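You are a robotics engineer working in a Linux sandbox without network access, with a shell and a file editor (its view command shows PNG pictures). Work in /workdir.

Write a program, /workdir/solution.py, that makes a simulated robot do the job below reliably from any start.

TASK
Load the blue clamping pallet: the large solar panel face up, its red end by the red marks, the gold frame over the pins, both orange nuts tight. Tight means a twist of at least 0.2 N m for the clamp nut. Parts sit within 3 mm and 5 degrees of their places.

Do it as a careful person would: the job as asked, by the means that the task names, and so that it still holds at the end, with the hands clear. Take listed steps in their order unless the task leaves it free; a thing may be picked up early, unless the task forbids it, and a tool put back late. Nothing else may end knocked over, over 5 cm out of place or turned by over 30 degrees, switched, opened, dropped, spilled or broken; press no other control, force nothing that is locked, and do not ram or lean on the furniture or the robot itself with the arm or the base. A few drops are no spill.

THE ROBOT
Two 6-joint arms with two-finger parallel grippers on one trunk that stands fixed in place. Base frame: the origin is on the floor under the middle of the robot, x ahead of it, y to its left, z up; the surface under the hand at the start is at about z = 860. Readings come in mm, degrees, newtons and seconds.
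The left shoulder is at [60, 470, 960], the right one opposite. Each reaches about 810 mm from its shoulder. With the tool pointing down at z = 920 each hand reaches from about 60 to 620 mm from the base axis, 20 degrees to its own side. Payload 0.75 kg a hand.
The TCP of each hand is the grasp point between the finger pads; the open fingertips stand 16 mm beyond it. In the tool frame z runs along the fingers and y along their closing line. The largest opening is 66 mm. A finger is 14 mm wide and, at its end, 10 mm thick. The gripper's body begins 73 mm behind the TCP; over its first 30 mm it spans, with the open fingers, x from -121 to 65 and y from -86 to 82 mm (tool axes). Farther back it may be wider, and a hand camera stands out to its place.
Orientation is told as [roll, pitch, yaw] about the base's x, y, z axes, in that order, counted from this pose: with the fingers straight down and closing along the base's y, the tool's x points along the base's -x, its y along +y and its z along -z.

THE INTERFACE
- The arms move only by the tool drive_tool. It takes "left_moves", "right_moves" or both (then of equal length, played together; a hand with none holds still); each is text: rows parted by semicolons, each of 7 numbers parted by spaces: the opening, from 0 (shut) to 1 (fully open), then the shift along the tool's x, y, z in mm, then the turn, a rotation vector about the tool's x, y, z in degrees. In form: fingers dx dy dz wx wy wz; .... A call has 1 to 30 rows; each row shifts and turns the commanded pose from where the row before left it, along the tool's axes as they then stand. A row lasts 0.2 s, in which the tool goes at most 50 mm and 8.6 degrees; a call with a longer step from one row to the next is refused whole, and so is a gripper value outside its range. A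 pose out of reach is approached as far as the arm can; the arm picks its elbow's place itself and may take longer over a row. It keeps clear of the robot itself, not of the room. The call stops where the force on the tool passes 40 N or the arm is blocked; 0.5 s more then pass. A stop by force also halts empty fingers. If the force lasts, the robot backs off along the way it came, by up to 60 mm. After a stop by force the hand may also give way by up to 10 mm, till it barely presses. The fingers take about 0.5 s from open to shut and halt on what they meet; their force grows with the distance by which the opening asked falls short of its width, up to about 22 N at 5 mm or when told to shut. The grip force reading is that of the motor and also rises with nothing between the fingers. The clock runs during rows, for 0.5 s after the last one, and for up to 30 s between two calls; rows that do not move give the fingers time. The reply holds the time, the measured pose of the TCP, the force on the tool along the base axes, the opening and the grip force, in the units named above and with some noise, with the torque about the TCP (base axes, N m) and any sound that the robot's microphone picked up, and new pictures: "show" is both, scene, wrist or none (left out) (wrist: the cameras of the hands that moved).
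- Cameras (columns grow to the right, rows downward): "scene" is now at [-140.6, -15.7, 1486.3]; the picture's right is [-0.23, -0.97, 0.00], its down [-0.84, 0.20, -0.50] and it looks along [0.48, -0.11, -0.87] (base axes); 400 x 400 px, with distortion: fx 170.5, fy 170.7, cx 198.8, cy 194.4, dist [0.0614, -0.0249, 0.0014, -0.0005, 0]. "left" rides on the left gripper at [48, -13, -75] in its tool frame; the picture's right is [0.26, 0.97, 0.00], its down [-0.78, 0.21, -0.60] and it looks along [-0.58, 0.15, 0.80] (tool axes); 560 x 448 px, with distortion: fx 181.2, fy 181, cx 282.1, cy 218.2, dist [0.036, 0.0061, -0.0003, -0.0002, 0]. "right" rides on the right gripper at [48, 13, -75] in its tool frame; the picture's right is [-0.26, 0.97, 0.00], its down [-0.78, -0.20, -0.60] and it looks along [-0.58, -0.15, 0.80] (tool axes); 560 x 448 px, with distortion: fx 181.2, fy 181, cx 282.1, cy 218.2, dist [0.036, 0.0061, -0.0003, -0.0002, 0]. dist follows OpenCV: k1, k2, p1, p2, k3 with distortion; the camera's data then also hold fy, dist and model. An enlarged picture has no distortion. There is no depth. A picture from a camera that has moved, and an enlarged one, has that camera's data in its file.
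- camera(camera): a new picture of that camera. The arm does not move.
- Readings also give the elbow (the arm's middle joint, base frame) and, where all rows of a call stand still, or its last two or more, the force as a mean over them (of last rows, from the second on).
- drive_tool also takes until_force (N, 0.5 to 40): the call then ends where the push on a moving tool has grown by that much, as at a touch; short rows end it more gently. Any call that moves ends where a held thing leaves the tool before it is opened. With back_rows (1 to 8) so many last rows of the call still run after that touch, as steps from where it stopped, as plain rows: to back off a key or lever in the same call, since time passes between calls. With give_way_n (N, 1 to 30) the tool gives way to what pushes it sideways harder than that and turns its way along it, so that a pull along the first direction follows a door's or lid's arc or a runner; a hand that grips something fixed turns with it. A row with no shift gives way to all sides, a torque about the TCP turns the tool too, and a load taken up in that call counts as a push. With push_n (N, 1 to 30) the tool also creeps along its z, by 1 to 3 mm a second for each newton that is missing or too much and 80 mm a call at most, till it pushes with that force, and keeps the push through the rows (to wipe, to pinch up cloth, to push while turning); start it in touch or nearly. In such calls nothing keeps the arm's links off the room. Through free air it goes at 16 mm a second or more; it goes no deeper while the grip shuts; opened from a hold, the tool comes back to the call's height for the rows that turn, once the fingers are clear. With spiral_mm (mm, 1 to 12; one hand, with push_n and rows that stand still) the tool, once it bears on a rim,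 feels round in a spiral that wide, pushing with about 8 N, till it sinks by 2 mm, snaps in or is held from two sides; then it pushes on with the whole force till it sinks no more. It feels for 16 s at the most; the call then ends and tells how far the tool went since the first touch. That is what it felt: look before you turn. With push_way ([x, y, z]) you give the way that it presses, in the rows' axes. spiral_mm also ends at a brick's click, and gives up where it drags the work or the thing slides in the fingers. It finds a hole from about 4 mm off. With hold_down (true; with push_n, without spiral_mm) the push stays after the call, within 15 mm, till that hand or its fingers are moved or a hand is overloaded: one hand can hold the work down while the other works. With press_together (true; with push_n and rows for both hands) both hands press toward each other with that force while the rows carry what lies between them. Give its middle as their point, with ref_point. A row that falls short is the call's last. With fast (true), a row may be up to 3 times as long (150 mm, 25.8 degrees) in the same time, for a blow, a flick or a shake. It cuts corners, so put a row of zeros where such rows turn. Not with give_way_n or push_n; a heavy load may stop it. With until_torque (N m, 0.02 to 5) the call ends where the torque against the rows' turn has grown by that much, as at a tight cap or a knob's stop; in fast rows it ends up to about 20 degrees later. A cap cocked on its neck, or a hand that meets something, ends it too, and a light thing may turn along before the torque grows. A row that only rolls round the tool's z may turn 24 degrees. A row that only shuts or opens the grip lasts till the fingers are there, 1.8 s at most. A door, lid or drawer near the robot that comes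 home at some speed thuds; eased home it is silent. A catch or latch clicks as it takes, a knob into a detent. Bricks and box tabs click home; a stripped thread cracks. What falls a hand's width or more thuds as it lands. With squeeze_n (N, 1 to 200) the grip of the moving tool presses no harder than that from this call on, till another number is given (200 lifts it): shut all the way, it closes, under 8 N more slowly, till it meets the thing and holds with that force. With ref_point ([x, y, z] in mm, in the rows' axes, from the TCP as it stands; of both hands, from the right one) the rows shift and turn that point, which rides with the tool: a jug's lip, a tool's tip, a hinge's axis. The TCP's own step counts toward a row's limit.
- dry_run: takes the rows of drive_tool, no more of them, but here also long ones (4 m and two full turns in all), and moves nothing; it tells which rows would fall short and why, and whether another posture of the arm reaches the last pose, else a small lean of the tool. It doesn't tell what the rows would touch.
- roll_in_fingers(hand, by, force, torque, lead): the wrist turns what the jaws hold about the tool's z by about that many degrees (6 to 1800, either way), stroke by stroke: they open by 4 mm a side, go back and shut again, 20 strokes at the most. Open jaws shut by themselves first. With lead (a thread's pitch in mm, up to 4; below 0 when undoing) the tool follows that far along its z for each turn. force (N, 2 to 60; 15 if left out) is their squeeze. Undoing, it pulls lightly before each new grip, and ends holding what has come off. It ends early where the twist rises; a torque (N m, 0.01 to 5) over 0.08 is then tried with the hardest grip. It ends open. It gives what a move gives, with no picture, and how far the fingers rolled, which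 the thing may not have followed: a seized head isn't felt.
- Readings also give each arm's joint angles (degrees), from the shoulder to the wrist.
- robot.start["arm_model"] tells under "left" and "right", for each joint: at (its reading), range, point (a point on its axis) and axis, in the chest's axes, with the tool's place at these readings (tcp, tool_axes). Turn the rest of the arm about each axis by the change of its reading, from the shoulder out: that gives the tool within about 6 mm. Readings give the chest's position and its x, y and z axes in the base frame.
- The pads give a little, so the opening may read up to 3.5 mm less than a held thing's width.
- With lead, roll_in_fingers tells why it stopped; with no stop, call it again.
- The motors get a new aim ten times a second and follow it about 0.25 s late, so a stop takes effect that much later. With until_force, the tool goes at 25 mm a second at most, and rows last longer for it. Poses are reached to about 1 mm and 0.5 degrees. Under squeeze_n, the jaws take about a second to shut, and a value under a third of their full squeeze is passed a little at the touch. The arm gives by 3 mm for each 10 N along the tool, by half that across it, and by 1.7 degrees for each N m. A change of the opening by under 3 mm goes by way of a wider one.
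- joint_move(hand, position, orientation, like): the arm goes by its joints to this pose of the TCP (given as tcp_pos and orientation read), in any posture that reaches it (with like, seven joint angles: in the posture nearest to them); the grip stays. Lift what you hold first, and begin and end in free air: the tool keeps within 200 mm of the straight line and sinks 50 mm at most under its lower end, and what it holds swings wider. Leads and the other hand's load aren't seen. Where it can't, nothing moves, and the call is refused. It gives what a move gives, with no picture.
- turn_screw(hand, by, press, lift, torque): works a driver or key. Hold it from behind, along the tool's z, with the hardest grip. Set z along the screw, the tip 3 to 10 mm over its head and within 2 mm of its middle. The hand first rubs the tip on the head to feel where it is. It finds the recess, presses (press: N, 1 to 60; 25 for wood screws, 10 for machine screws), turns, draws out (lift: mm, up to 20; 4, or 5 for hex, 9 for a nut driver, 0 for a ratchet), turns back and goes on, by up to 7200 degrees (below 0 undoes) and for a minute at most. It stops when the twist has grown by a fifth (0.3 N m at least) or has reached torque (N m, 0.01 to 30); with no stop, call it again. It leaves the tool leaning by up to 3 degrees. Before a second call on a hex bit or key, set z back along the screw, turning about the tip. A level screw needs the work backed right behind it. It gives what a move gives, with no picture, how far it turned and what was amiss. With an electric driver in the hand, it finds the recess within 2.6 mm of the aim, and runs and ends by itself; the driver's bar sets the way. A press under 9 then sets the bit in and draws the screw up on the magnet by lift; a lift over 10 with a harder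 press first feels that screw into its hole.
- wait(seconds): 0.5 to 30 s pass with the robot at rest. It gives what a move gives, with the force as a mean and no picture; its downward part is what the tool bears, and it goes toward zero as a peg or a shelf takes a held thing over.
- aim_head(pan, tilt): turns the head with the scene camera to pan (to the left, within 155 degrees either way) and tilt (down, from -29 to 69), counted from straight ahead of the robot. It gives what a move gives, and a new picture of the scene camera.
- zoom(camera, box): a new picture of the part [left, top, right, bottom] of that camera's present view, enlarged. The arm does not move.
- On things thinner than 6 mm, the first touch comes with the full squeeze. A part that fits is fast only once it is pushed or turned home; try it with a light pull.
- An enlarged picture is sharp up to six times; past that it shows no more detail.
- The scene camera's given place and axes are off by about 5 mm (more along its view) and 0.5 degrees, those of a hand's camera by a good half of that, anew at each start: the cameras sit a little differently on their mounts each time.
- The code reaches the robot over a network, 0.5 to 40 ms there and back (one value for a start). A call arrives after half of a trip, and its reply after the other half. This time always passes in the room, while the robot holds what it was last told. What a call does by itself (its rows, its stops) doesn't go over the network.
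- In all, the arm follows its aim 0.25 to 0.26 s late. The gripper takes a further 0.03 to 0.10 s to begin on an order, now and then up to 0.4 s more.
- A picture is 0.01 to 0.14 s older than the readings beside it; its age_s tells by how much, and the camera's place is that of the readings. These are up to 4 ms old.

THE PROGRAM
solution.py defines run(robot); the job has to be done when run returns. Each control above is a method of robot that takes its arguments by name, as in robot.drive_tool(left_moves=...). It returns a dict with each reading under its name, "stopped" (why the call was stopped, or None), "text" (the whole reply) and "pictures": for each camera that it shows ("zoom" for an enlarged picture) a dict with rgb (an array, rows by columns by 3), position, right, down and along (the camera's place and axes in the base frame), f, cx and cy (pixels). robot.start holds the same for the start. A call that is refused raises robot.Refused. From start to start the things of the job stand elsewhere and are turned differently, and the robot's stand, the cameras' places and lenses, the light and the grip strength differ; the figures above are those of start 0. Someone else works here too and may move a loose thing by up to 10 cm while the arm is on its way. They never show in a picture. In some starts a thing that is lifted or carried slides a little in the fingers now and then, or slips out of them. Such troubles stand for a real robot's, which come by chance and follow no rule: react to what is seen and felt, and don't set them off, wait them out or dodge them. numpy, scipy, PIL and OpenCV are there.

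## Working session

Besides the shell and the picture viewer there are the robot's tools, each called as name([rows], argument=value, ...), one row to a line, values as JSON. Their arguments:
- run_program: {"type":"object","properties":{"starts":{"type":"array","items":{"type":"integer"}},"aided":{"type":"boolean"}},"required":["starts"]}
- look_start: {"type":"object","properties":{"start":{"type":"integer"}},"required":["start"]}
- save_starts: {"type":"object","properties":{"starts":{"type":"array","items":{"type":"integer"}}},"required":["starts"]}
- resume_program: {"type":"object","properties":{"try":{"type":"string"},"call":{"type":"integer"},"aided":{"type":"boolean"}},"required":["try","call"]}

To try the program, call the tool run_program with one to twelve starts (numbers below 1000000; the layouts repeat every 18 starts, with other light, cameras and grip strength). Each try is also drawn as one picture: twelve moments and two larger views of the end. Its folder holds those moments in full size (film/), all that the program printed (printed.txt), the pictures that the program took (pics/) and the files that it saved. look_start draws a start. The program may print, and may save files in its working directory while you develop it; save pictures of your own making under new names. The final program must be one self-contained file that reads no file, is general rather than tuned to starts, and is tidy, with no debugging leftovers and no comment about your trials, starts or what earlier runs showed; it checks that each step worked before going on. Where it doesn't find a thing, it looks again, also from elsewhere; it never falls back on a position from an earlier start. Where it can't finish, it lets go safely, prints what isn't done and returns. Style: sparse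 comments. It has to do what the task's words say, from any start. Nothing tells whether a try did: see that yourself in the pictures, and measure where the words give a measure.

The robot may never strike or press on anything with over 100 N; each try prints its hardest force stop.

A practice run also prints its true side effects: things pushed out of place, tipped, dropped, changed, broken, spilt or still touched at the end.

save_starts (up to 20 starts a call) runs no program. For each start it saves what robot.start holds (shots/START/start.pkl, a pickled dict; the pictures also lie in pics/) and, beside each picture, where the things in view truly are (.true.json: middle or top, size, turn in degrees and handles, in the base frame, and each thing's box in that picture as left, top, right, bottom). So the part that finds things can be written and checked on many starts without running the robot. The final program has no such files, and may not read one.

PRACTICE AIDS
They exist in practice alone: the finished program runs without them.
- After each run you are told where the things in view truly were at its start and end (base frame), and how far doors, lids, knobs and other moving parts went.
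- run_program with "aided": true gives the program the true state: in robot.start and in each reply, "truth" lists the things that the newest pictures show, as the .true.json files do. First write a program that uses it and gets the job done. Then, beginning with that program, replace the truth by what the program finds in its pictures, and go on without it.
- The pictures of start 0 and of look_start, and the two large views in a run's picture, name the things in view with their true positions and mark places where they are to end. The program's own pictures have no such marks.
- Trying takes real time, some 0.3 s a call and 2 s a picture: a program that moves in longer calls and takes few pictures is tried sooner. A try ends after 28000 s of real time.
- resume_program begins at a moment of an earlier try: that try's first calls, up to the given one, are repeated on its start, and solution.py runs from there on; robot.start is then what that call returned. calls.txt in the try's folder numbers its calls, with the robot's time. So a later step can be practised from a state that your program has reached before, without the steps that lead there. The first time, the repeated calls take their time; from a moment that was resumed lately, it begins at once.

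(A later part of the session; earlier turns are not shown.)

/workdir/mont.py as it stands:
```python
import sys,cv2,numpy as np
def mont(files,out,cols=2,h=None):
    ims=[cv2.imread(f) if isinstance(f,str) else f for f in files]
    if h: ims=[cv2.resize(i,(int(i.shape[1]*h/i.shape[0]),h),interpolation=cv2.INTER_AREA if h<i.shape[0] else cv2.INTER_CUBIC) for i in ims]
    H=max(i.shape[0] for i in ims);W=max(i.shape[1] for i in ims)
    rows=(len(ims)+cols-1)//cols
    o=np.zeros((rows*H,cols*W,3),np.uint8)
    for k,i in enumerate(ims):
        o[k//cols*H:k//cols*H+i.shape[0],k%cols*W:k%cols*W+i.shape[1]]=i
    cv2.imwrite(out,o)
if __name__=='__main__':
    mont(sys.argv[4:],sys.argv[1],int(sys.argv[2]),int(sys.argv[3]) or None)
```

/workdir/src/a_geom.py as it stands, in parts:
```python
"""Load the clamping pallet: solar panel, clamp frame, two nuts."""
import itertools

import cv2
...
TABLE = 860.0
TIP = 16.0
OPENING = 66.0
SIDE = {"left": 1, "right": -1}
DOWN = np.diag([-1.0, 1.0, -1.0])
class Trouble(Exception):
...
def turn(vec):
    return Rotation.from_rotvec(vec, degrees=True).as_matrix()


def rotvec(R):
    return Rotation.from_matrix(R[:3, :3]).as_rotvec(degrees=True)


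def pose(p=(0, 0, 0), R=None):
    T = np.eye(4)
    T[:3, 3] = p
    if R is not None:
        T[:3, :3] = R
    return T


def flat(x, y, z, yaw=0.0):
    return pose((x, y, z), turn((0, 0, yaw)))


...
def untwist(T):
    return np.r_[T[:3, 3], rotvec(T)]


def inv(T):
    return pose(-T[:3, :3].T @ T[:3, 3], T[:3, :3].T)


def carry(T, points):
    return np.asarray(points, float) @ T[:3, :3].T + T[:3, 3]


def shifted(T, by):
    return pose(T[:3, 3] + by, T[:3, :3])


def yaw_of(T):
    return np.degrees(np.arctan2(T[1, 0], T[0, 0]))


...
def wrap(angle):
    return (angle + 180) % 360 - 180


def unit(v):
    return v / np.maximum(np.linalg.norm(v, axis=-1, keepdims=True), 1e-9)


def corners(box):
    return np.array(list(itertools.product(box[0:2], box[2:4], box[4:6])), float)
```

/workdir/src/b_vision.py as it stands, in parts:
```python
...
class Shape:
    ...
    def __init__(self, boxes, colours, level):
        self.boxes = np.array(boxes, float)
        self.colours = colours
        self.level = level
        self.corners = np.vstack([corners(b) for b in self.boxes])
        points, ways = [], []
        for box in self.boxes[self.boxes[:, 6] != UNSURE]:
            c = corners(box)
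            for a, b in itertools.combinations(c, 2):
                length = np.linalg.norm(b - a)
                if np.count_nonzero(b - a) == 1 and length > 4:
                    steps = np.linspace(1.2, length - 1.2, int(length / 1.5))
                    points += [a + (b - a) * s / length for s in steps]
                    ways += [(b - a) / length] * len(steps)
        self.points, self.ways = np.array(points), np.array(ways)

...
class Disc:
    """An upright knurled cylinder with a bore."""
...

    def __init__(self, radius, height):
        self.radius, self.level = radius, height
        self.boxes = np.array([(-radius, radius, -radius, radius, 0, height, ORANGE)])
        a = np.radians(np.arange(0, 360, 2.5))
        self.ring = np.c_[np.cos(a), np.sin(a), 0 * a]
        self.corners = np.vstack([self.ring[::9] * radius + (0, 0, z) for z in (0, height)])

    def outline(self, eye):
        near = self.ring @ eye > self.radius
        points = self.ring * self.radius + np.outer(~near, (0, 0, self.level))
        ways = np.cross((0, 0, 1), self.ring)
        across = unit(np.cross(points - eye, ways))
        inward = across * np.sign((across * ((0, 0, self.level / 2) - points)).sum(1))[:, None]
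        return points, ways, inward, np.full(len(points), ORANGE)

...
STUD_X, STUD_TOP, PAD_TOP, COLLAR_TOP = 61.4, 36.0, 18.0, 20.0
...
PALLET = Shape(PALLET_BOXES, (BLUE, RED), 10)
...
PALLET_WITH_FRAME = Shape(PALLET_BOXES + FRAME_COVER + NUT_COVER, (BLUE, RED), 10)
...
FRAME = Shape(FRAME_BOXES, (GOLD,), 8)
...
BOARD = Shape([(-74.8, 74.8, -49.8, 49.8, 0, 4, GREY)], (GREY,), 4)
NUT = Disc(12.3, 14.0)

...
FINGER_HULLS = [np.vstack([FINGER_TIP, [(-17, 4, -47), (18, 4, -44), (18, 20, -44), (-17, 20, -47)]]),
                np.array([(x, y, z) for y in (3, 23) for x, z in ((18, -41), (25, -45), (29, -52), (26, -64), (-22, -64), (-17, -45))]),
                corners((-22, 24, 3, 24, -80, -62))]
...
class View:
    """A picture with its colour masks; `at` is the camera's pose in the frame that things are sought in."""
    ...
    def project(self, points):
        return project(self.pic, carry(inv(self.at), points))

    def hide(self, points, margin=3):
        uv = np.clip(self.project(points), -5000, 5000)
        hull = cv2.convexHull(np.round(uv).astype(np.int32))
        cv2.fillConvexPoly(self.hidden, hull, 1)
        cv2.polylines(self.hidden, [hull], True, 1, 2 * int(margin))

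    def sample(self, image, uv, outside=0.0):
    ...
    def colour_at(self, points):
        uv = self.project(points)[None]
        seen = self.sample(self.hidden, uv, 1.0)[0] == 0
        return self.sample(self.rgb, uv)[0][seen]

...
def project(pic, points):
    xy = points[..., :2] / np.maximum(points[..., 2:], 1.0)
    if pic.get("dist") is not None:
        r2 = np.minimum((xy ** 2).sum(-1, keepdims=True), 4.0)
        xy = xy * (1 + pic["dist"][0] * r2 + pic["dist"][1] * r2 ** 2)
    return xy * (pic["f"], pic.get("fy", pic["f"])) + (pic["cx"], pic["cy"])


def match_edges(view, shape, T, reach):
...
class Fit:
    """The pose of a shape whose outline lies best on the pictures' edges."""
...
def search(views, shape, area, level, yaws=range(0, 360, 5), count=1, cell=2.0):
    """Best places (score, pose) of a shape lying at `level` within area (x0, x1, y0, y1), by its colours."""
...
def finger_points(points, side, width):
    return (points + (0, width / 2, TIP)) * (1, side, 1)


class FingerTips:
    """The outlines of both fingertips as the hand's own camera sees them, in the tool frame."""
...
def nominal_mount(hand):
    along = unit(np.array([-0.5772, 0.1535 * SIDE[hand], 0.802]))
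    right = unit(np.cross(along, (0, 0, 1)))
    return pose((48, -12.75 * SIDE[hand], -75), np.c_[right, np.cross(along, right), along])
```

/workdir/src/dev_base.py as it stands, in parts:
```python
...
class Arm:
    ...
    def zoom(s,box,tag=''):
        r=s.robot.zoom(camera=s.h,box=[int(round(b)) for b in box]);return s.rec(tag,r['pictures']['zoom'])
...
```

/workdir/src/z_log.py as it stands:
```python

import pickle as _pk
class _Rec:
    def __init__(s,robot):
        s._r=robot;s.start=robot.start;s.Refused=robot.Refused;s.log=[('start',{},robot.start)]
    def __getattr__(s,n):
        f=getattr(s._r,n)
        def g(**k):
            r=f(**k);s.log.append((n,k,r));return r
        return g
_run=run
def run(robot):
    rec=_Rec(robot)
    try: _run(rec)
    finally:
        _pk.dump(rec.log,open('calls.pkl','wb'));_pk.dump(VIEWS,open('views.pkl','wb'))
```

```bash
cd /workdir && python3 - <<'EOF'
import re
b=open('src/b_vision.py').read()
b=b.replace("return (points + (0, width / 2, TIP)) * (1, side, 1)","return (points + (0, width / 2, TIP - 0.8)) * (1, side, 1)")
b=b.replace('''    def hide(self, points, margin=3):
        uv = np.clip(self.project(points), -5000, 5000)
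        hull = cv2.convexHull(np.round(uv).astype(np.int32))
        cv2.fillConvexPoly(self.hidden, hull, 1)
        cv2.polylines(self.hidden, [hull], True, 1, 2 * int(margin))
''','''    def without(self, solids):
        """The same view with these convex solids masked."""
        view = copy.copy(self)
        view.hidden = self.hidden.copy()
        for points in solids:
            hull = cv2.convexHull(np.round(np.clip(self.project(points), -5000, 5000)).astype(np.int32))
            cv2.fillConvexPoly(view.hidden, hull, 1)
            cv2.polylines(view.hidden, [hull], True, 1, 2 * int(1.5 + self.pic["f"] / 200))
        return view
''')
b=b.replace('''        self.corners = np.vstack([corners(b) for b in self.boxes])
''','''        self.solids = [corners(b) for b in self.boxes]
        self.corners = np.vstack(self.solids)
''')
b=b.replace('''        self.corners = np.vstack([self.ring[::9] * radius + (0, 0, z) for z in (0, height)])
''','''        self.corners = np.vstack([self.ring[::9] * radius + (0, 0, z) for z in (0, height)])
        self.solids = [self.corners]
''')
b=b.replace("points = self.ring * self.radius + np.outer(~near, (0, 0, self.level))","points = self.ring * self.radius + np.outer(np.where(near, self.foot, self.level), (0, 0, 1))")
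b=b.replace('''    def __init__(self, radius, height):
        self.radius, self.level = radius, height''','''    def __init__(self, radius, foot, height):
        self.radius, self.foot, self.level = radius, foot, height''')
b=b.replace("NUT = Disc(12.3, 14.0)","NUT = Disc(12.3, 3.0, 14.0)")
open('src/b_vision.py','w').write(b)
a=open('src/a_geom.py').read()
a=a.replace("import itertools\n","import copy\nimport itertools\n")
a=a.replace('''def unit(v):''','''def excess(value, limit):
    return np.maximum(value - limit, 0)


def unit(v):''')
open('src/a_geom.py','w').write(a)
EOF
cat > src/c_arm.py <<'EOF'


# ---------------------------------------------------------------- the arms

UPPER_ARM, FOREARM, HAND = np.hypot(60, 300), 300.0, 200.0
FLANGE = np.array([[0, 0, 1.0], [0, 1, 0], [-1, 0, 0]])
EASY_STRETCH, FULL_STRETCH = 578.0, 597.0


def shoulder(hand):
    return np.array([60.0, 470 * SIDE[hand], 960])


def forward(hand, q):
    upper = turn((0, 0, q[0])) @ turn((0, q[1], 0))
    fore = upper @ turn((0, q[2], 0))
    last = fore @ Rotation.from_euler("XYX", q[3:], degrees=True).as_matrix()
    return pose(shoulder(hand) + upper @ (60, 0, 300) + fore @ (FOREARM, 0, 0) + last @ (HAND, 0, 0), last @ FLANGE)


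def wrist_place(hand, T):
    return T[..., :3, 3] - HAND * T[..., :3, 2] - shoulder(hand)


def joints_for(hand, T):
    x, y, z = wrist_place(hand, T)
    d = min(np.linalg.norm((x, y, z)), UPPER_ARM + FOREARM - 3)
    rise = np.arctan2(z, np.hypot(x, y))
    upper = rise + np.arccos((UPPER_ARM ** 2 + d ** 2 - FOREARM ** 2) / (2 * UPPER_ARM * d))
    fore = rise - np.arccos((FOREARM ** 2 + d ** 2 - UPPER_ARM ** 2) / (2 * FOREARM * d))
    swing, lift, pitch = np.degrees([np.arctan2(y, x), np.arctan2(300, 60) - upper, -fore])
    wrist = (turn((0, 0, swing)) @ turn((0, pitch, 0))).T @ T[:3, :3] @ FLANGE.T
    return np.r_[swing, lift, pitch - lift, Rotation.from_matrix(wrist).as_euler("XYX", degrees=True)]


def heading(hand, T):
    """The tool's yaw as (direction of the arm, twist of the wrist against it)."""
    wrist = wrist_place(hand, T)
    swing = np.degrees(np.arctan2(wrist[..., 1], wrist[..., 0]))
    yaw = np.degrees(np.arctan2(-T[..., 1, 0] - T[..., 0, 1], T[..., 1, 1] - T[..., 0, 0]))
    return swing, wrap(yaw - swing)


def shortfall(hand, T):
    """How far tool poses lie beyond the arm's easy range."""
    wrist = wrist_place(hand, T)
    backward = -(unit(wrist[..., :2]) * T[..., :2, 2]).sum(-1)
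    return (excess(np.linalg.norm(wrist, axis=-1), EASY_STRETCH) + excess(np.abs(heading(hand, T)[1]), 160)
            + 200 * excess(backward, 0.42))


def within_reach(hand, T):
    wrist = wrist_place(hand, T)
    over = excess(np.linalg.norm(wrist[:2]), np.sqrt(FULL_STRETCH ** 2 - wrist[2] ** 2))
    return shifted(T, np.r_[-over * unit(wrist[:2]), 0])


def upright(x, y, z, yaw):
    return pose((x, y, z), turn((0, 0, yaw)) @ DOWN)


def raised(T, by):
    return shifted(T, (0, 0, by))


class Arm:
    """One arm. `at` is where the tool really is; `aim` is the commanded pose, in the motors' own reckoning."""

    def __init__(self, robot, hand):
        self.robot, self.hand = robot, hand
        self.offsets = np.zeros(6)
        self.doubt = np.diag(np.square([0.3, 1.0, 1.0, 2.0, 2.0, 0.3]))
        self.mount = nominal_mount(hand)
        self.opening = 1.0
        self.held = self.held_at = None
        self.parked = self.levelled = False
        self.read(robot.start)
        self.aim = forward(hand, self.joints)

    def read(self, reply):
        s = -SIDE[self.hand]
        self.joints = np.array(reply[self.hand + "_joint angles"])[[0, 1, 3, 4, 5, 6]] * (s, 1, 1, s, 1, s) - (0, 0, 90, 0, 0, 0)
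        self.at = forward(self.hand, self.joints + self.offsets)
        self.width = reply[self.hand + "_width"]
        self.force = np.array(reply[self.hand + "_ft_force"])
        self.reply = reply
        return reply

    def learn(self, T, level):
        """Correct the joint readings by a thing seen at T that is known to lie flat at this level."""
        seen = inv(self.at) @ T

        def miss(offsets):
            M = forward(self.hand, self.joints + offsets) @ seen
            return np.array([M[2, 3] - level, np.degrees(M[0, 2]), np.degrees(M[1, 2])])

        slope = np.stack([(miss(self.offsets + 0.01 * e) - miss(self.offsets)) / 0.01 for e in np.eye(6)], 1)
        self.doubt += np.eye(6) * 0.03 ** 2
        trust = np.linalg.inv(slope @ self.doubt @ slope.T + np.diag(np.square([0.6, 0.4, 0.4])))
        if miss(self.offsets) @ trust @ miss(self.offsets) < 60:
            gain = self.doubt @ slope.T @ trust
            self.offsets = self.offsets - gain @ miss(self.offsets)
            self.doubt = self.doubt - gain @ slope @ self.doubt
            self.levelled = True
            self.read(self.reply)
        return self.at @ seen

    def as_read(self, T):
        return forward(self.hand, joints_for(self.hand, within_reach(self.hand, T)) - self.offsets)

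    def send(self, aims, **options):
        """Command these poses one after the other. Tells why the robot stopped, if it did."""
        self.parked = False
        for k in range(0, len(aims), 30):
            rows = []
            for aim in aims[k:k + 30]:
                rows.append(" ".join("%.3f" % v for v in (self.opening, *untwist(inv(self.aim) @ aim))))
                self.aim = aim
            stopped = self.read(self.robot.drive_tool(**{self.hand + "_moves": ";".join(rows)}, **options))["stopped"]
            if stopped:
                note("stopped", self.hand, stopped, self.at[:3, 3], self.force)  # dev
                self.aim = forward(self.hand, self.joints)
                return stopped

    def go(self, aims):
        stopped = self.send(aims)
        if stopped:
            raise Trouble("the %s arm was stopped: %s" % (self.hand, stopped))

    def way(self, start, end, step):
        spin = sum(heading(self.hand, end)) - sum(heading(self.hand, start))
        lean = rotvec((turn((0, 0, spin)) @ start[:3, :3]).T @ end[:3, :3])
        shift = end[:3, 3] - start[:3, 3]
        n = int(max(np.linalg.norm(shift) / step, (abs(spin) + np.linalg.norm(lean)) / min(7.5, step / 2))) + 1
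        return [within_reach(self.hand, pose(start[:3, 3] + shift * t, turn((0, 0, spin * t)) @ start[:3, :3] @ turn(lean * t)))
                for t in np.arange(1, n + 1) / n]

    def move(self, *stops, step=25):
        aims = [self.aim]
        for stop in stops:
            aims += self.way(aims[-1], self.as_read(stop), step)
        self.go(aims[1:])

    def nudge(self, target, step=10):
        """Shift the command by what the tool still lacks; friction keeps the two apart."""
        now, then = forward(self.hand, self.joints), self.as_read(target)
        aim = pose(self.aim[:3, 3] + then[:3, 3] - now[:3, 3], then[:3, :3] @ now[:3, :3].T @ self.aim[:3, :3])
        self.go(self.way(self.aim, aim, step))

    def lack(self, target):
        return np.r_[target[:3, 3] - self.at[:3, 3], rotvec(target[:3, :3] @ self.at[:3, :3].T)]

    def lower(self, target, above=0.0, feel=0.0):
        """Come down in steps to `above` the target, keeping over it. Tells whether something was touched,
        which is expected only in the last `feel` mm."""
        free = []
        for _ in range(45):
            height = -self.lack(target)[2] - above
            note("   low", self.lack(target), self.force, (self.aim[2, 3] - forward(self.hand, self.joints)[2, 3])) if LOUD else 0  # dev
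            pressing = self.force[2] - (np.median(free[-4:]) if len(free) > 1 else 6.0)
            if pressing > (5.5 if height < feel else 13):
                return True
            if height < 0.6:
                return False
            drop = float(np.clip(height / 3, 1.3, 9))
            before = self.at[2, 3]
            self.nudge(raised(target, above + height - drop))
            if before - self.at[2, 3] > 0.5 * drop:
                free.append(self.force[2])
        return True

    def ease(self):
        """Take the load off the fingertips without lifting them."""
        lag = self.aim[2, 3] - forward(self.hand, self.joints)[2, 3]
        self.go([raised(self.aim, excess(-lag, 2.0))])

    def fingers(self, width):
        self.opening = float(np.clip(width / OPENING, 0, 1))
        self.go([self.aim] * 3)

    def park(self):
        if not self.parked:
            self.opening = 1.0
            self.move(raised(self.at, excess(TABLE + 110, self.at[2, 3])), upright(300, 440 * SIDE[self.hand], 1080, -20 * SIDE[self.hand]))
            self.parked = True

    def view(self, points=None):
        """The hand camera's picture with the fingers masked; with points, enlarged round them."""
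        if points is None:
            pic = self.robot.camera(camera=self.hand)["pictures"][self.hand]
        else:
            whole = self.robot.start["pictures"][self.hand]
            box = box_round(whole, project(whole, carry(inv(self.at @ self.mount), points)))
            pic = self.robot.zoom(camera=self.hand, box=box)["pictures"]["zoom"]
        fingers = [carry(self.at, finger_points(hull, side, self.width)) for side in (1, -1) for hull in FINGER_HULLS]
        view = View(pic, self.at @ self.mount).without(fingers)
        VIEWS.append(dict(pic=pic, at=view.at, tool=self.at, hidden=view.hidden, w=self.width, h=self.hand, fits=[]))  # dev
        return view

    def find_camera(self):
        """Where the camera sits on the hand, from its picture of the open fingertips. Tells how well they showed."""
        pic = self.robot.zoom(camera=self.hand, box=[170, 120, 390, 295])["pictures"]["zoom"]
        view, tips = View(pic, nominal_mount(self.hand)), FingerTips(self.width)
        fit = max((Fit([view], tips, pose((x, y, 0)), (4, 4, 4, 0.2, 0.2, 0.2), (25, 12, 6, 3, 3))
                   for x in (-8, -4, 0, 4, 8) for y in (-5, 0, 5)), key=lambda f: f.count)
        note("camera", self.hand, (inv(fit.T) @ view.at)[:3, 3], fit.share)  # dev
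        return fit.share, inv(fit.T) @ view.at


def box_round(pic, uv):
    size = np.array(pic["rgb"].shape[1::-1])
    low, high = np.clip(uv.min(0), 0, size), np.clip(uv.max(0), 0, size)
    span = size * np.clip(((high - low + 12) / size).max(), 1 / 6, 1)
    corner = np.clip((low + high - span) / 2, 0, size - span)
    return [int(round(v)) for v in (*corner, *(corner + span))]
EOF
cat > src/dev_note.py <<'EOF'
np.set_printoptions(precision=2, suppress=True, linewidth=200)
def note(*a):
    print(*[round(float(x), 2) if isinstance(x, (float, np.floating)) else x for x in a])
def truth(r, name): return [t for t in r.get('truth', []) if t['name'] == name]
def brief(T): return np.r_[T[:3, 3] - (0, 0, TABLE), yaw_of(T), np.degrees(T[:2, 2])]
VIEWS = []
LOUD = True
EOF
cat > src/exp.py <<'EOF'
def grip_pose(x, tip, flip, lean):
    return pose((x, 0, tip + 7 * abs(np.sin(np.radians(lean)))), turn((0, 0, flip)) @ turn((0, -lean, 0)) @ DOWN) @ pose((0, 0, -TIP))
def true_pose(robot, name, k=0):
    t = truth(robot.start, name)[k]
    return flat(*t["centre"][:2], TABLE, t["yaw"])
def look(a, shape, T, hide=(), doubt=(15, 15, 15, 6, 6, 8), rough=False, name="", view=None):
    v = (view or a.view(carry(T, shape.corners * (1.3, 1.3, 1) if rough else shape.corners))).without(hide)
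    if rough:
        x, y, z = T[:3, 3]
        T = search([v], shape, (x - 30, x + 30, y - 30, y + 30), z, np.arange(-12, 13, 4) + yaw_of(T))[0][1]
    f = Fit([v], shape, T, doubt)
    VIEWS[-1]["fits"].append((name, f.T, v.hidden))
    note(len(VIEWS) - 1, name, f.count, f.share, brief(f.T), f.spread)
    return f.T
def run(robot):
    arms = {h: Arm(robot, h) for h in SIDE}
    for a in arms.values(): a.park()
    a = arms["left"]; a.mount = a.find_camera()[1]
    P = true_pose(robot, "clamping pallet"); F = true_pose(robot, "clamp frame")
    a.move(upright(P[0, 3] - 30, P[1, 3] + 30, 980, -45))
    P = a.learn(look(a, PALLET, P, rough=True, name="PALLET"), TABLE)
    P = a.learn(look(a, PALLET, P, name="PALLET"), TABLE)
    G = grip_pose(0, 1.5, 180, 0)
    a.move(raised(F @ G, 60))
    F = a.learn(look(a, FRAME, F, rough=True, name="FRAME"), TABLE)
    v = a.view(carry(F, FRAME.corners))
    note("key", [v.colour_at(carry(F, [(s * 48.1, s * 18, 8)])) for s in (1, -1)])
    a.lower(F @ G, 18)
    F = a.learn(look(a, FRAME, F, name="FRAME"), TABLE)
    note(a.lower(F @ G)); a.ease(); a.fingers(0); note("width", a.width, a.force)
    H = inv(a.at) @ look(a, FRAME, F, name="FRAME"); note(untwist(inv(H) @ inv(G)))
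    a.move(raised(a.at, 55))
    H = inv(a.at) @ look(a, FRAME, a.at @ H, name="FRAME"); note(untwist(inv(H) @ inv(G)))
    seat = pose((0, 0, 20))
    a.move(raised(P @ seat @ inv(H), 45), step=15)
    for above in (32, 21, None):
        v = a.view(carry(P, PALLET.corners))
        H = inv(a.at) @ look(a, FRAME, a.at @ H, name="FRAME", view=v)
        P = look(a, PALLET, P, [carry(a.at @ H, s) for s in FRAME.solids], (3, 3, 1, .5, .5, 2), name="PALLET", view=v)
        note("rel", untwist(inv(P) @ a.at @ H))
        if above: a.lower(P @ seat @ inv(H), above)
    note(a.lower(P @ seat @ inv(H), -2, 20)); a.ease()
    a.fingers(66); a.move(raised(a.at, 60))
    v = a.view(carry(P, PALLET.corners))
    F = look(a, FRAME, P @ seat, name="FRAME", view=v); P = look(a, PALLET_WITH_FRAME, P, name="PALLET_WITH_FRAME", view=v)
    note("rel", untwist(inv(P) @ F))
    N = true_pose(robot, "clamp nut")
    N = flat(*N[:3, 3], 0); G = grip_pose(0, 4, 0, 0); ND = (15, 15, 2, .2, .2, .2)
    a.opening = 38 / 66
    a.move(raised(N @ G, 50))
    N = look(a, NUT, N, doubt=ND, rough=True, name="NUT")
    N = look(a, NUT, N, doubt=ND, name="NUT")
    a.lower(N @ G, 16)
    N = look(a, NUT, N, doubt=ND, name="NUT")
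    a.lower(N @ G); a.ease()
    N = look(a, NUT, N, doubt=ND, name="NUT")
    a.fingers(0); note("width", a.width, a.force)
    a.move(raised(a.at, 60))
    H = inv(a.at) @ look(a, NUT, a.at @ inv(G), doubt=ND, name="NUT"); note(H[:3, 3])
    seat = flat(STUD_X, 0, STUD_TOP, 180 - 30)
    a.move(raised(P @ seat @ inv(H), 25), step=15)
    for above in (14, 5, None):
        H = inv(a.at) @ look(a, NUT, a.at @ H, doubt=ND, name="NUT")
        P = look(a, PALLET_WITH_FRAME, P, [carry(a.at @ H, NUT.corners)], (3, 3, 1, .5, .5, 2), name="PALLET_WITH_FRAME")
        note("rel", untwist(inv(P) @ a.at @ H))
        if above: a.lower(P @ seat @ inv(H), above)
    note(a.lower(P @ seat @ inv(H), -5, 10))
    note("rel", untwist(inv(P) @ a.at @ H))
    a.view(carry(P, PALLET.corners))
    for k in range(3):
        r = a.read(robot.roll_in_fingers(hand="left", by=1800, force=20, torque=0.35, lead=1.0)); print(r["text"])
        note("rel", untwist(inv(P) @ a.at @ H))
        a.view(carry(P, PALLET.corners))
EOF
cat > build.sh <<'EOF'
#!/bin/bash
cd /workdir
case "$1" in
final) cat src/a_geom.py src/b_vision.py src/c_arm.py src/d_*.py | grep -v '# dev$' > solution.py;;
exp) cat src/a_geom.py src/b_vision.py src/c_arm.py src/dev_note.py $(ls src/d_*.py 2>/dev/null) src/exp.py src/z_log.py > solution.py;;
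*) cat src/a_geom.py src/b_vision.py src/c_arm.py src/dev_note.py src/d_*.py src/z_log.py > solution.py;;
esac
python3 -m py_compile solution.py
EOF
chmod +x build.sh; rm -f src/dev_base.py; ./build.sh exp
cat > dv.py <<'EOF'
import pickle,json,sys,time,glob
for _f in ['a_geom','b_vision','c_arm','dev_note']+sorted(f.split('/')[-1][:-3] for f in glob.glob('/workdir/src/d_*.py')):
    exec(compile(open(f'/workdir/src/{_f}.py').read(),_f,'exec'))
from mont import mont
def draw(view,items,scale=1):
    im=np.clip(view.rgb[...,::-1],0,255).astype(np.uint8).copy()
    im[view.hidden>0]=(im[view.hidden>0]*.8+np.array([40,0,40])).astype(np.uint8)
    if scale!=1: im=cv2.resize(im,None,fx=scale,fy=scale,interpolation=cv2.INTER_CUBIC)
    for shape,T,*hid in items:
        v=copy.copy(view)
        if hid: v.hidden=hid[0]
        p,uv,n,off=match_edges(v,shape,T,3)
        for q,o in zip(view.project(carry(T,p)),off):
            cv2.circle(im,tuple(int(round(v)) for v in (q+.5)*scale-.5),1,(0,255,0) if abs(o)<1.2 else (0,255,255) if np.isfinite(o) else (0,0,255),-1)
    return im
def rundir(run):
    g=glob.glob(f'/workdir/runs/{run}') or sorted(glob.glob(f'/workdir/runs/{run}*'));return g[0]
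def views(run):
    out=[]
    for d in pickle.load(open(rundir(run)+'/views.pkl','rb')):
        v=View(d['pic'],d['at']);v.hidden=d['hidden'];v.d=d;out.append(v)
    return out
def calls(run): return pickle.load(open(rundir(run)+'/calls.pkl','rb'))
def up(im): return im[::-1,::-1].copy()
EOF
cat > show.py <<'EOF'
exec(open('/workdir/dv.py').read())
vs=views(sys.argv[1]);raw='raw' in sys.argv
ims=[]
for k in [int(a) for a in sys.argv[2:] if a!='raw']:
    v=vs[k];im=up(v.pic['rgb'][...,::-1] if raw else draw(v,[(globals()[n],T,h) for n,T,h in v.d['fits']]))
    cv2.putText(im,str(k),(5,20),0,.7,(0,0,255),2);ims.append(im)
mont(ims,'/workdir/tmp/a.png',min(3,len(ims)) if len(ims)!=4 else 2)
EOF
```

```text
(no output)
```

run_program(starts=[16], aided=true)

```text
start 16: the program ran to its end; ended at 138 s after 109 calls; force stops 0; side effects: cp nut0 is still touched; picture: runs/014_start16/film.png
truly, at the start (base frame, mm): clamping pallet middle [376.0, 121.0, 878.0], turned -148.0 degrees; large solar panel middle [400.0, -38.0, 869.0], turned -92.0 degrees; clamp frame middle [351.0, 278.0, 864.0], turned 160.0 degrees; clamp nut middle [372.0, 414.0, 867.0], turned 83.0 degrees; clamp nut middle [475.0, 316.0, 867.0], turned -120.0 degrees; rubber stamp middle [555.0, -212.0, 890.0], turned -2.0 degrees; belt switch middle [575.0, 305.0, 924.0], turned to 50.0 degrees (shut 0.0, open 100.0); stopper switch middle [575.0, 250.0, 924.0], turned to 0.0 degrees (shut 0.0, open 90.0); clamp switch middle [575.0, 195.0, 924.0], turned to 0.0 degrees (shut 0.0, open 90.0); ink pad middle [553.0, -150.0, 865.0], turned -90.0 degrees; ribbed parts board middle [363.0, -96.0, 867.0], turned -59.0 degrees; main switch middle [575.0, 85.0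, 923.0], turned to 90.0 degrees (shut 0.0, open 90.0); pass bin middle [680.0, -165.0, 877.0], turned -90.0 degrees; emergency stop button middle [575.0, 20.0, 939.0], slid to 0.0 (shut 0.0, open 8.0)
truly, at the end (base frame, mm): clamping pallet middle [376.0, 122.0, 878.0], turned -149.0 degrees; large solar panel middle [400.0, -38.0, 869.0], turned -92.0 degrees; clamp frame middle [377.0, 121.0, 885.0], turned -149.0 degrees; clamp nut middle [324.0, 90.0, 901.0], turned 109.0 degrees; clamp nut middle [475.0, 316.0, 867.0], turned -120.0 degrees; ribbed parts board middle [363.0, -96.0, 867.0], turned -59.0 degrees; main switch middle [575.0, 85.0, 923.0], turned to 90.0 degrees (shut 0.0, open 90.0); emergency stop button middle [575.0, 20.0, 939.0], slid to 0.0 (shut 0.0, open 8.0); clamp switch middle [575.0, 195.0, 924.0], turned to 0.0 degrees (shut 0.0, open 90.0); wiping sponge middle [550.0, -72.0, 871.0]; stopper switch middle [575.0, 250.0, 924.0], turned to 0.0 degrees (shut 0.0, open 90.0); belt switch middle [575.0, 305.0, 924.0], turned to 50.0 degrees (shut 0.0, open 100.0); ink pad middle [553.0, -150.0, 865.0], turned -90.0 degrees; rubber stamp middle [555.0, -212.0, 890.0], turned -2.0 degrees; antistatic brush middle [692.0, -72.0, 869.0], turned 10.0 degrees; solar panel middle [750.0, 120.0, 861.0], turned -82.0 degrees
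truly, parts that move: belt switch turns from 0 (shut) to 100 (open) degrees: 50 at the start, 50 to 50 on the way, 50 at the end; stopper switch turns from 0 (shut) to 90 (open) degrees: 0 at the start, 0 to 0 on the way, 0 at the end; clamp switch turns from 0 (shut) to 90 (open) degrees: 0 at the start, 0 to 0 on the way, 0 at the end; main switch turns from 0 (shut) to 90 (open) degrees: 90 at the start, 90 to 90 on the way, 90 at the end; emergency stop button slides from 0 (shut) to 8 (open) mm: 0 at the start, 0 to 0 on the way, 0 at the end; reset button slides from 0 (shut) to 4 (open) mm: -0 at the start, -0 to -0 on the way, -0 at the end; test button slides from 0 (shut) to 4 (open) mm: -0 at the start, -0 to -0 on the way, -0 at the end
0
left_joint angles: [54.4, 25.7, 0.0, 80.2, 0.1, 76.8, -119.9]
left_elbow: [165.8, 318.9, 1203.7]
right_tcp_pos: [299.1, -440.7, 1078.4]
right_orientation: [0.0, -0.2, 19.8]
right_ft_force: [1.1, 0.3, -0.1]
right_mean force: [0.4, 0.06, -0.06]
right_wrist_torque: [0.0, 0.0, -0.03]
right_width: 66.1
right_gripper_force: 0.1
right_joint angles: [6.9, -22.5, 0.0, 108.9, 0.0, 93.3, -12.9]
right_elbow: [2.4, -478.6, 1259.0]
chest position: [0.4, -0.4, 959.8]
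chest axes: [[1.0, 0.0, 0.0001], [0.0, 1.0, 0.0], [-0.0001, 0.0, 1.0]]
head pan, tilt: [10.4, 38.8]
fingers rolled: 331.0
strokes: 6
stopped: the grip shut on nothing
rel [ 60.91   1.87  44.96  -1.14   0.02 -29.33]
clock: 135.4
left_tcp_pos: [329.0, 92.9, 923.1]
left_orientation: [-2.2, -1.5, -174.3]
left_ft_force: [3.4, -4.0, 3.5]
left_mean force: [3.25, -4.0, 3.79]
left_wrist_torque: [0.09, 0.14, -0.01]
left_width: 0.0
left_gripper_force: 15.9
left_joint angles: [54.4, 25.7, 0.0, 80.2, 0.1, 76.8, -119.9]
left_elbow: [165.8, 318.9, 1203.7]
right_tcp_pos: [299.1, -440.7, 1078.4]
right_orientation: [0.0, -0.2, 19.8]
right_ft_force: [0.0, -0.3, -0.4]
right_mean force: [0.24, -0.05, 0.06]
right_wrist_torque: [-0.03, -0.04, -0.02]
right_width: 66.1
right_gripper_force: 0.2
right_joint angles: [6.9, -22.5, 0.0, 108.9, 0.0, 93.3, -12.9]
right_elbow: [2.4, -478.6, 1259.0]
chest position: [0.4, -0.4, 959.8]
chest axes: [[1.0, 0.0, 0.0], [0.0, 1.0, 0.0], [0.0, 0.0, 1.0]]
head pan, tilt: [10.4, 38.8]
fingers rolled: 0.0
strokes: 0
stopped: the jaws are shut, and hold nothing
rel [ 60.91   1.87  44.96  -1.14   0.02 -29.33]
clock: 137.5
left_tcp_pos: [329.0, 93.0, 923.1]
left_orientation: [-2.2, -1.4, -174.3]
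left_ft_force: [2.9, -3.6, 3.4]
left_mean force: [3.01, -3.58, 3.33]
left_wrist_torque: [0.09, 0.12, -0.04]
left_width: 0.0
left_gripper_force: 15.7
left_joint angles: [54.4, 25.7, 0.0, 80.2, 0.1, 76.8, -119.9]
left_elbow: [167.2, 321.1, 1205.7]
right_tcp_pos: [299.1, -440.7, 1078.4]
right_orientation: [0.0, -0.2, 19.8]
right_ft_force: [0.3, 0.9, 0.9]
right_mean force: [0.36, 0.07, 0.14]
right_wrist_torque: [0.01, 0.02, -0.07]
right_width: 66.1
right_gripper_force: 0.0
right_joint angles: [6.9, -22.5, 0.0, 108.9, 0.0, 93.3, -12.9]
right_elbow: [2.4, -478.6, 1259.0]
chest position: [0.4, -0.4, 959.8]
chest axes: [[1.0, 0.0, 0.0], [0.0, 1.0, 0.0], [0.0, 0.0, 1.0]]
head pan, tilt: [10.4, 38.8]
fingers rolled: 0.0
strokes: 0
stopped: the jaws are shut, and hold nothing
rel [ 60.91   1.87  44.96  -1.14   0.02 -29.33]
```

```bash
cd /workdir && grep -v '^left_\|^right_\|^chest\|^head' runs/014_start16/printed.txt | cut -c1-150 | awk '/low/{n++; if(n%2==0) next} {print}'; python3 show.py 014 6 7 8 9 10 14 16 18 21
```

```text
camera left [ 47.15 -13.98 -74.69] 0.9
0 PALLET 482 0.93 [ 375.94  130.91   -2.93 -145.07    2.1    -1.49] [0.06 0.1  0.17 0.18 0.2  0.09]
1 PALLET 448 0.87 [ 387.16  123.65    0.74 -145.15    0.09   -0.08] [0.05 0.08 0.13 0.13 0.15 0.06]
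2 FRAME 375 1.0 [360.83 278.23   0.73 163.4   -0.17   0.04] [0.05 0.06 0.16 0.56 0.18 0.07]
key [array([[48.8 , 49.6 , 46.96]], dtype=float32), array([[250.78, 203.9 ,  84.36]], dtype=float32)]
   low [  9.98   2.33 -54.8   -0.87  -1.24   3.95] [ 9.  -7.   0.1] 4.27
   low [ -0.92  -0.07 -45.4    0.62   0.78  -0.23] [-0.1 -0.7  4.6] -4.05
   low [ -1.09   0.77 -30.84  -0.02   0.12  -0.03] [1.7 0.2 4.8] -4.95
   low [  0.08   0.03 -23.62  -0.07   0.03  -0.03] [2.4 0.2 4.8] -5.0
   low [  1.01  -0.55 -19.67  -0.07   0.03  -0.03] [ 2.1 -1.5  4.2] -4.21
4 FRAME 354 1.0 [359.62 278.57   0.65 163.43  -0.14   0.13] [0.05 0.04 0.11 0.44 0.11 0.06]
   low [  1.16   0.07 -18.15   0.06  -0.11   0.54] [ 0.5 -1.1  2.9] -4.28
   low [-0.99  0.7  -8.76  0.05 -0.11  0.14] [ 1.4 -1.4  4.9] -5.18
   low [ 0.72 -1.13 -3.13  0.05 -0.11 -0.46] [-2.6  2.4  1.5] -3.93
False
width 55.5 [-5.9  4.8  1.9]
5 FRAME 301 0.96 [360.05 279.85   0.83 163.32  -0.13   0.24] [0.05 0.04 0.1  0.4  0.1  0.05]
[ 0.65 -0.11  0.51 -0.45 -0.34  0.25]
6 FRAME 276 0.88 [356.29 281.21  42.62 163.29   1.36  -0.61] [0.05 0.05 0.11 0.44 0.1  0.05]
[ 0.6  -0.08  0.58 -0.49 -0.43  0.26]
7 FRAME 220 0.97 [ 388.17  124.91   64.14 -145.23    0.09   -0.36] [0.05 0.05 0.12 0.64 0.15 0.06]
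7 PALLET 213 0.86 [ 385.77  121.75   -0.6  -145.24    0.14   -0.06] [0.24 0.09 0.32 0.34 0.28 0.13]
rel [-3.67 -1.38 64.74 -0.22  0.22  0.01]
   low [ -2.33  -3.08 -44.74  -0.3    0.05  -0.01] [-8.4 10.2 -3.2] 1.27
   low [ -0.73   1.07 -37.48   0.04   0.12  -0.16] [ 3.2 -2.5  3. ] 0.91
   low [  1.64   0.02 -31.9    0.03  -0.3    0.16] [ 4.3 -5.6  1.7] 3.3
8 FRAME 247 0.97 [ 384.1   121.71   51.26 -145.39    0.46    0.04] [0.05 0.05 0.12 0.58 0.13 0.05]
8 PALLET 165 0.72 [ 385.63  121.79   -0.72 -145.28    0.1    -0.29] [0.34 0.09 0.3  0.35 0.33 0.12]
rel [ 1.23 -1.06 51.97  0.06 -0.48 -0.11]
   low [ -0.73  -0.77 -30.44   0.22   0.34   0.05] [-5.1  3.4 -0.7] 1.24
   low [ -0.32  -0.71 -27.11  -0.01  -0.    -0.27] [-3.2  3.6  1.1] -1.67
   low [ -0.69   0.4  -22.93  -0.15  -0.     0.15] [0.1 1.3 2.6] -0.91
9 FRAME 265 0.99 [ 386.83  120.8    40.67 -145.44   -0.05   -0.25] [0.05 0.04 0.12 0.58 0.12 0.05]
9 PALLET 151 0.66 [ 385.74  121.95   -0.61 -145.22    0.15   -0.52] [0.29 0.08 0.29 0.37 0.33 0.11]
rel [-0.37  1.2  41.29  0.34  0.01 -0.22]
   low [ -0.98   0.88 -21.28   0.27   0.2    0.22] [ 3.6 -4.   2.5] -0.65
   low [ 0.79 -0.04 -9.25  0.11 -0.21 -0.14] [0.  1.7 1.6] -1.93
   low [-0.66  0.3  -3.4   0.01  0.35 -0.08] [ 3.2 -2.8  3.3] -2.45
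   low [-0.28  0.38 -1.73 -0.08  0.14 -0.01] [-3.2  3.8  4.2] -4.06
   low [-0.04  0.85 -1.23  0.26 -0.07  0.06] [ 2.3 -1.3  9.8] -6.13
True
10 FRAME 367 1.0 [ 386.44  121.35   20.72 -145.17    0.04   -0.32] [0.05 0.05 0.13 0.51 0.15 0.06]
10 PALLET_WITH_FRAME 196 0.89 [ 386.25  121.61   -0.99 -145.09   -0.67    0.4 ] [0.25 0.06 0.21 0.58 0.21 0.07]
rel [-0.12  0.59 21.7  -0.99 -0.17 -0.08]
11 NUT 90 0.62 [379.93 415.46   1.43  -0.     0.    -0.01] [0.2  0.13 0.47 0.2  0.2  0.2 ]
12 NUT 91 0.63 [379.78 414.9    2.3   -0.     0.    -0.01] [0.18 0.11 0.41 0.2  0.2  0.2 ]
   low [ -1.32  -1.15 -41.94   0.41   1.04   0.08] [ 4.5 -0.9  3. ] -3.27
   low [  0.9   -0.16 -28.74  -0.05  -0.1    0.12] [0.6 0.6 4.6] -5.38
   low [ -0.3    0.62 -20.37  -0.03  -0.01   0.12] [1.2 0.2 4.5] -3.84
   low [  1.28   0.37 -16.24   0.15   0.06  -0.18] [ 2.  -1.1  4.9] -2.45
13 NUT 90 0.62 [379.25 414.71   2.37  -0.     0.01  -0.01] [0.12 0.07 0.23 0.2  0.2  0.2 ]
   low [ -0.23  -0.52 -11.65   0.02  -0.21  -0.23] [-0.4 -0.9  3.7] -3.35
   low [-0.75 -0.44 -5.76 -0.08  0.21  0.08] [2.2 0.8 5. ] -4.02
   low [ 0.27  0.53 -1.63 -0.13 -0.09  0.08] [ 0.8 -0.7  4.5] -3.15
   low [-0.6  -0.46  0.49  0.05 -0.02 -0.03] [ 1.4 -1.2  4.3] -3.6
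14 NUT 90 0.62 [379.48 415.18   2.12  -0.     0.02  -0.01] [0.11 0.06 0.17 0.2  0.2  0.2 ]
width 24.2 [2.2 0.2 2.1]
15 NUT 80 0.74 [377.79 416.91  51.87   0.29   1.86   0.11] [0.13 0.07 0.19 0.2  0.2  0.2 ]
[-0.45 -0.09 19.36]
16 NUT 80 0.75 [337.82  89.43  60.84   4.9   -0.92   0.54] [0.13 0.07 0.21 0.2  0.2  0.2 ]
17 PALLET_WITH_FRAME 193 0.98 [ 384.35  123.77   -0.95 -145.11   -0.53    0.52] [0.1  0.07 0.25 0.44 0.2  0.09]
rel [ 57.65   2.35  61.9    0.48  -0.19 150.  ]
   low [ -2.03   1.54 -25.63   0.07   0.3   -0.03] [ 1.1 -1.   3.7] -4.48
   low [  1.19   0.44 -18.2   -0.19  -0.01  -0.05] [-0.1 -1.4  4.5] -2.36
   low [  0.76  -0.04 -15.17   0.13  -0.13  -0.02] [ 1.9 -3.2  3.9] -2.03
   low [  0.01   0.44 -11.92  -0.    -0.11   0.  ] [-2.9  1.9  1.9] -1.34
18 NUT 81 0.75 [333.56  88.57  46.79   4.89  -0.42   0.52] [0.12 0.06 0.18 0.2  0.2  0.2 ]
19 PALLET_WITH_FRAME 172 0.96 [ 384.09  123.97   -1.17 -145.04   -0.52    0.55] [0.12 0.08 0.28 0.43 0.22 0.1 ]
rel [ 61.61   0.69  48.08  -0.12   0.09 149.92]
   low [ -0.16  -0.82 -10.57  -0.2   -0.22   0.08] [ 1.4 -2.6  4.2] -2.23
   low [-0.93 -0.88 -4.95 -0.07  0.11  0.14] [ 2.6 -4.   4.1] 0.21
20 NUT 81 0.76 [334.38  90.01  39.7    4.83  -0.63   0.48] [0.12 0.06 0.18 0.2  0.2  0.2 ]
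21 PALLET_WITH_FRAME 157 0.9 [ 384.31  124.32   -1.3  -145.09   -0.55    0.57] [0.13 0.09 0.29 0.43 0.22 0.11]
rel [ 60.49   0.12  41.14   0.14   0.08 149.91]
   low [ 0.28  0.95 -4.65  0.08  0.19  0.09] [ 1.5 -1.7  5. ] -2.65
   low [ 0.74  0.87 -0.85  0.21  0.17 -0.14] [-1.4  1.   8. ] -4.46
   low [ 0.79  1.1  -1.35  0.38 -0.06  0.06] [-3.1  1.1 11.4] -8.95
   low [ 0.79  1.1  -1.35  0.37 -0.06  0.26] [-4.8  0.  15.1] -13.13
True
rel [ 62.77   0.56  37.35  -0.25  -0.45 149.74]
clock: 133.2
fingers rolled: 331.0
strokes: 6
stopped: the grip shut on nothing
rel [ 60.91   1.87  44.96  -1.14   0.02 -29.33]
clock: 135.4
fingers rolled: 0.0
strokes: 0
stopped: the jaws are shut, and hold nothing
rel [ 60.91   1.87  44.96  -1.14   0.02 -29.33]
clock: 137.5
fingers rolled: 0.0
strokes: 0
stopped: the jaws are shut, and hold nothing
rel [ 60.91   1.87  44.96  -1.14   0.02 -29.33]
```

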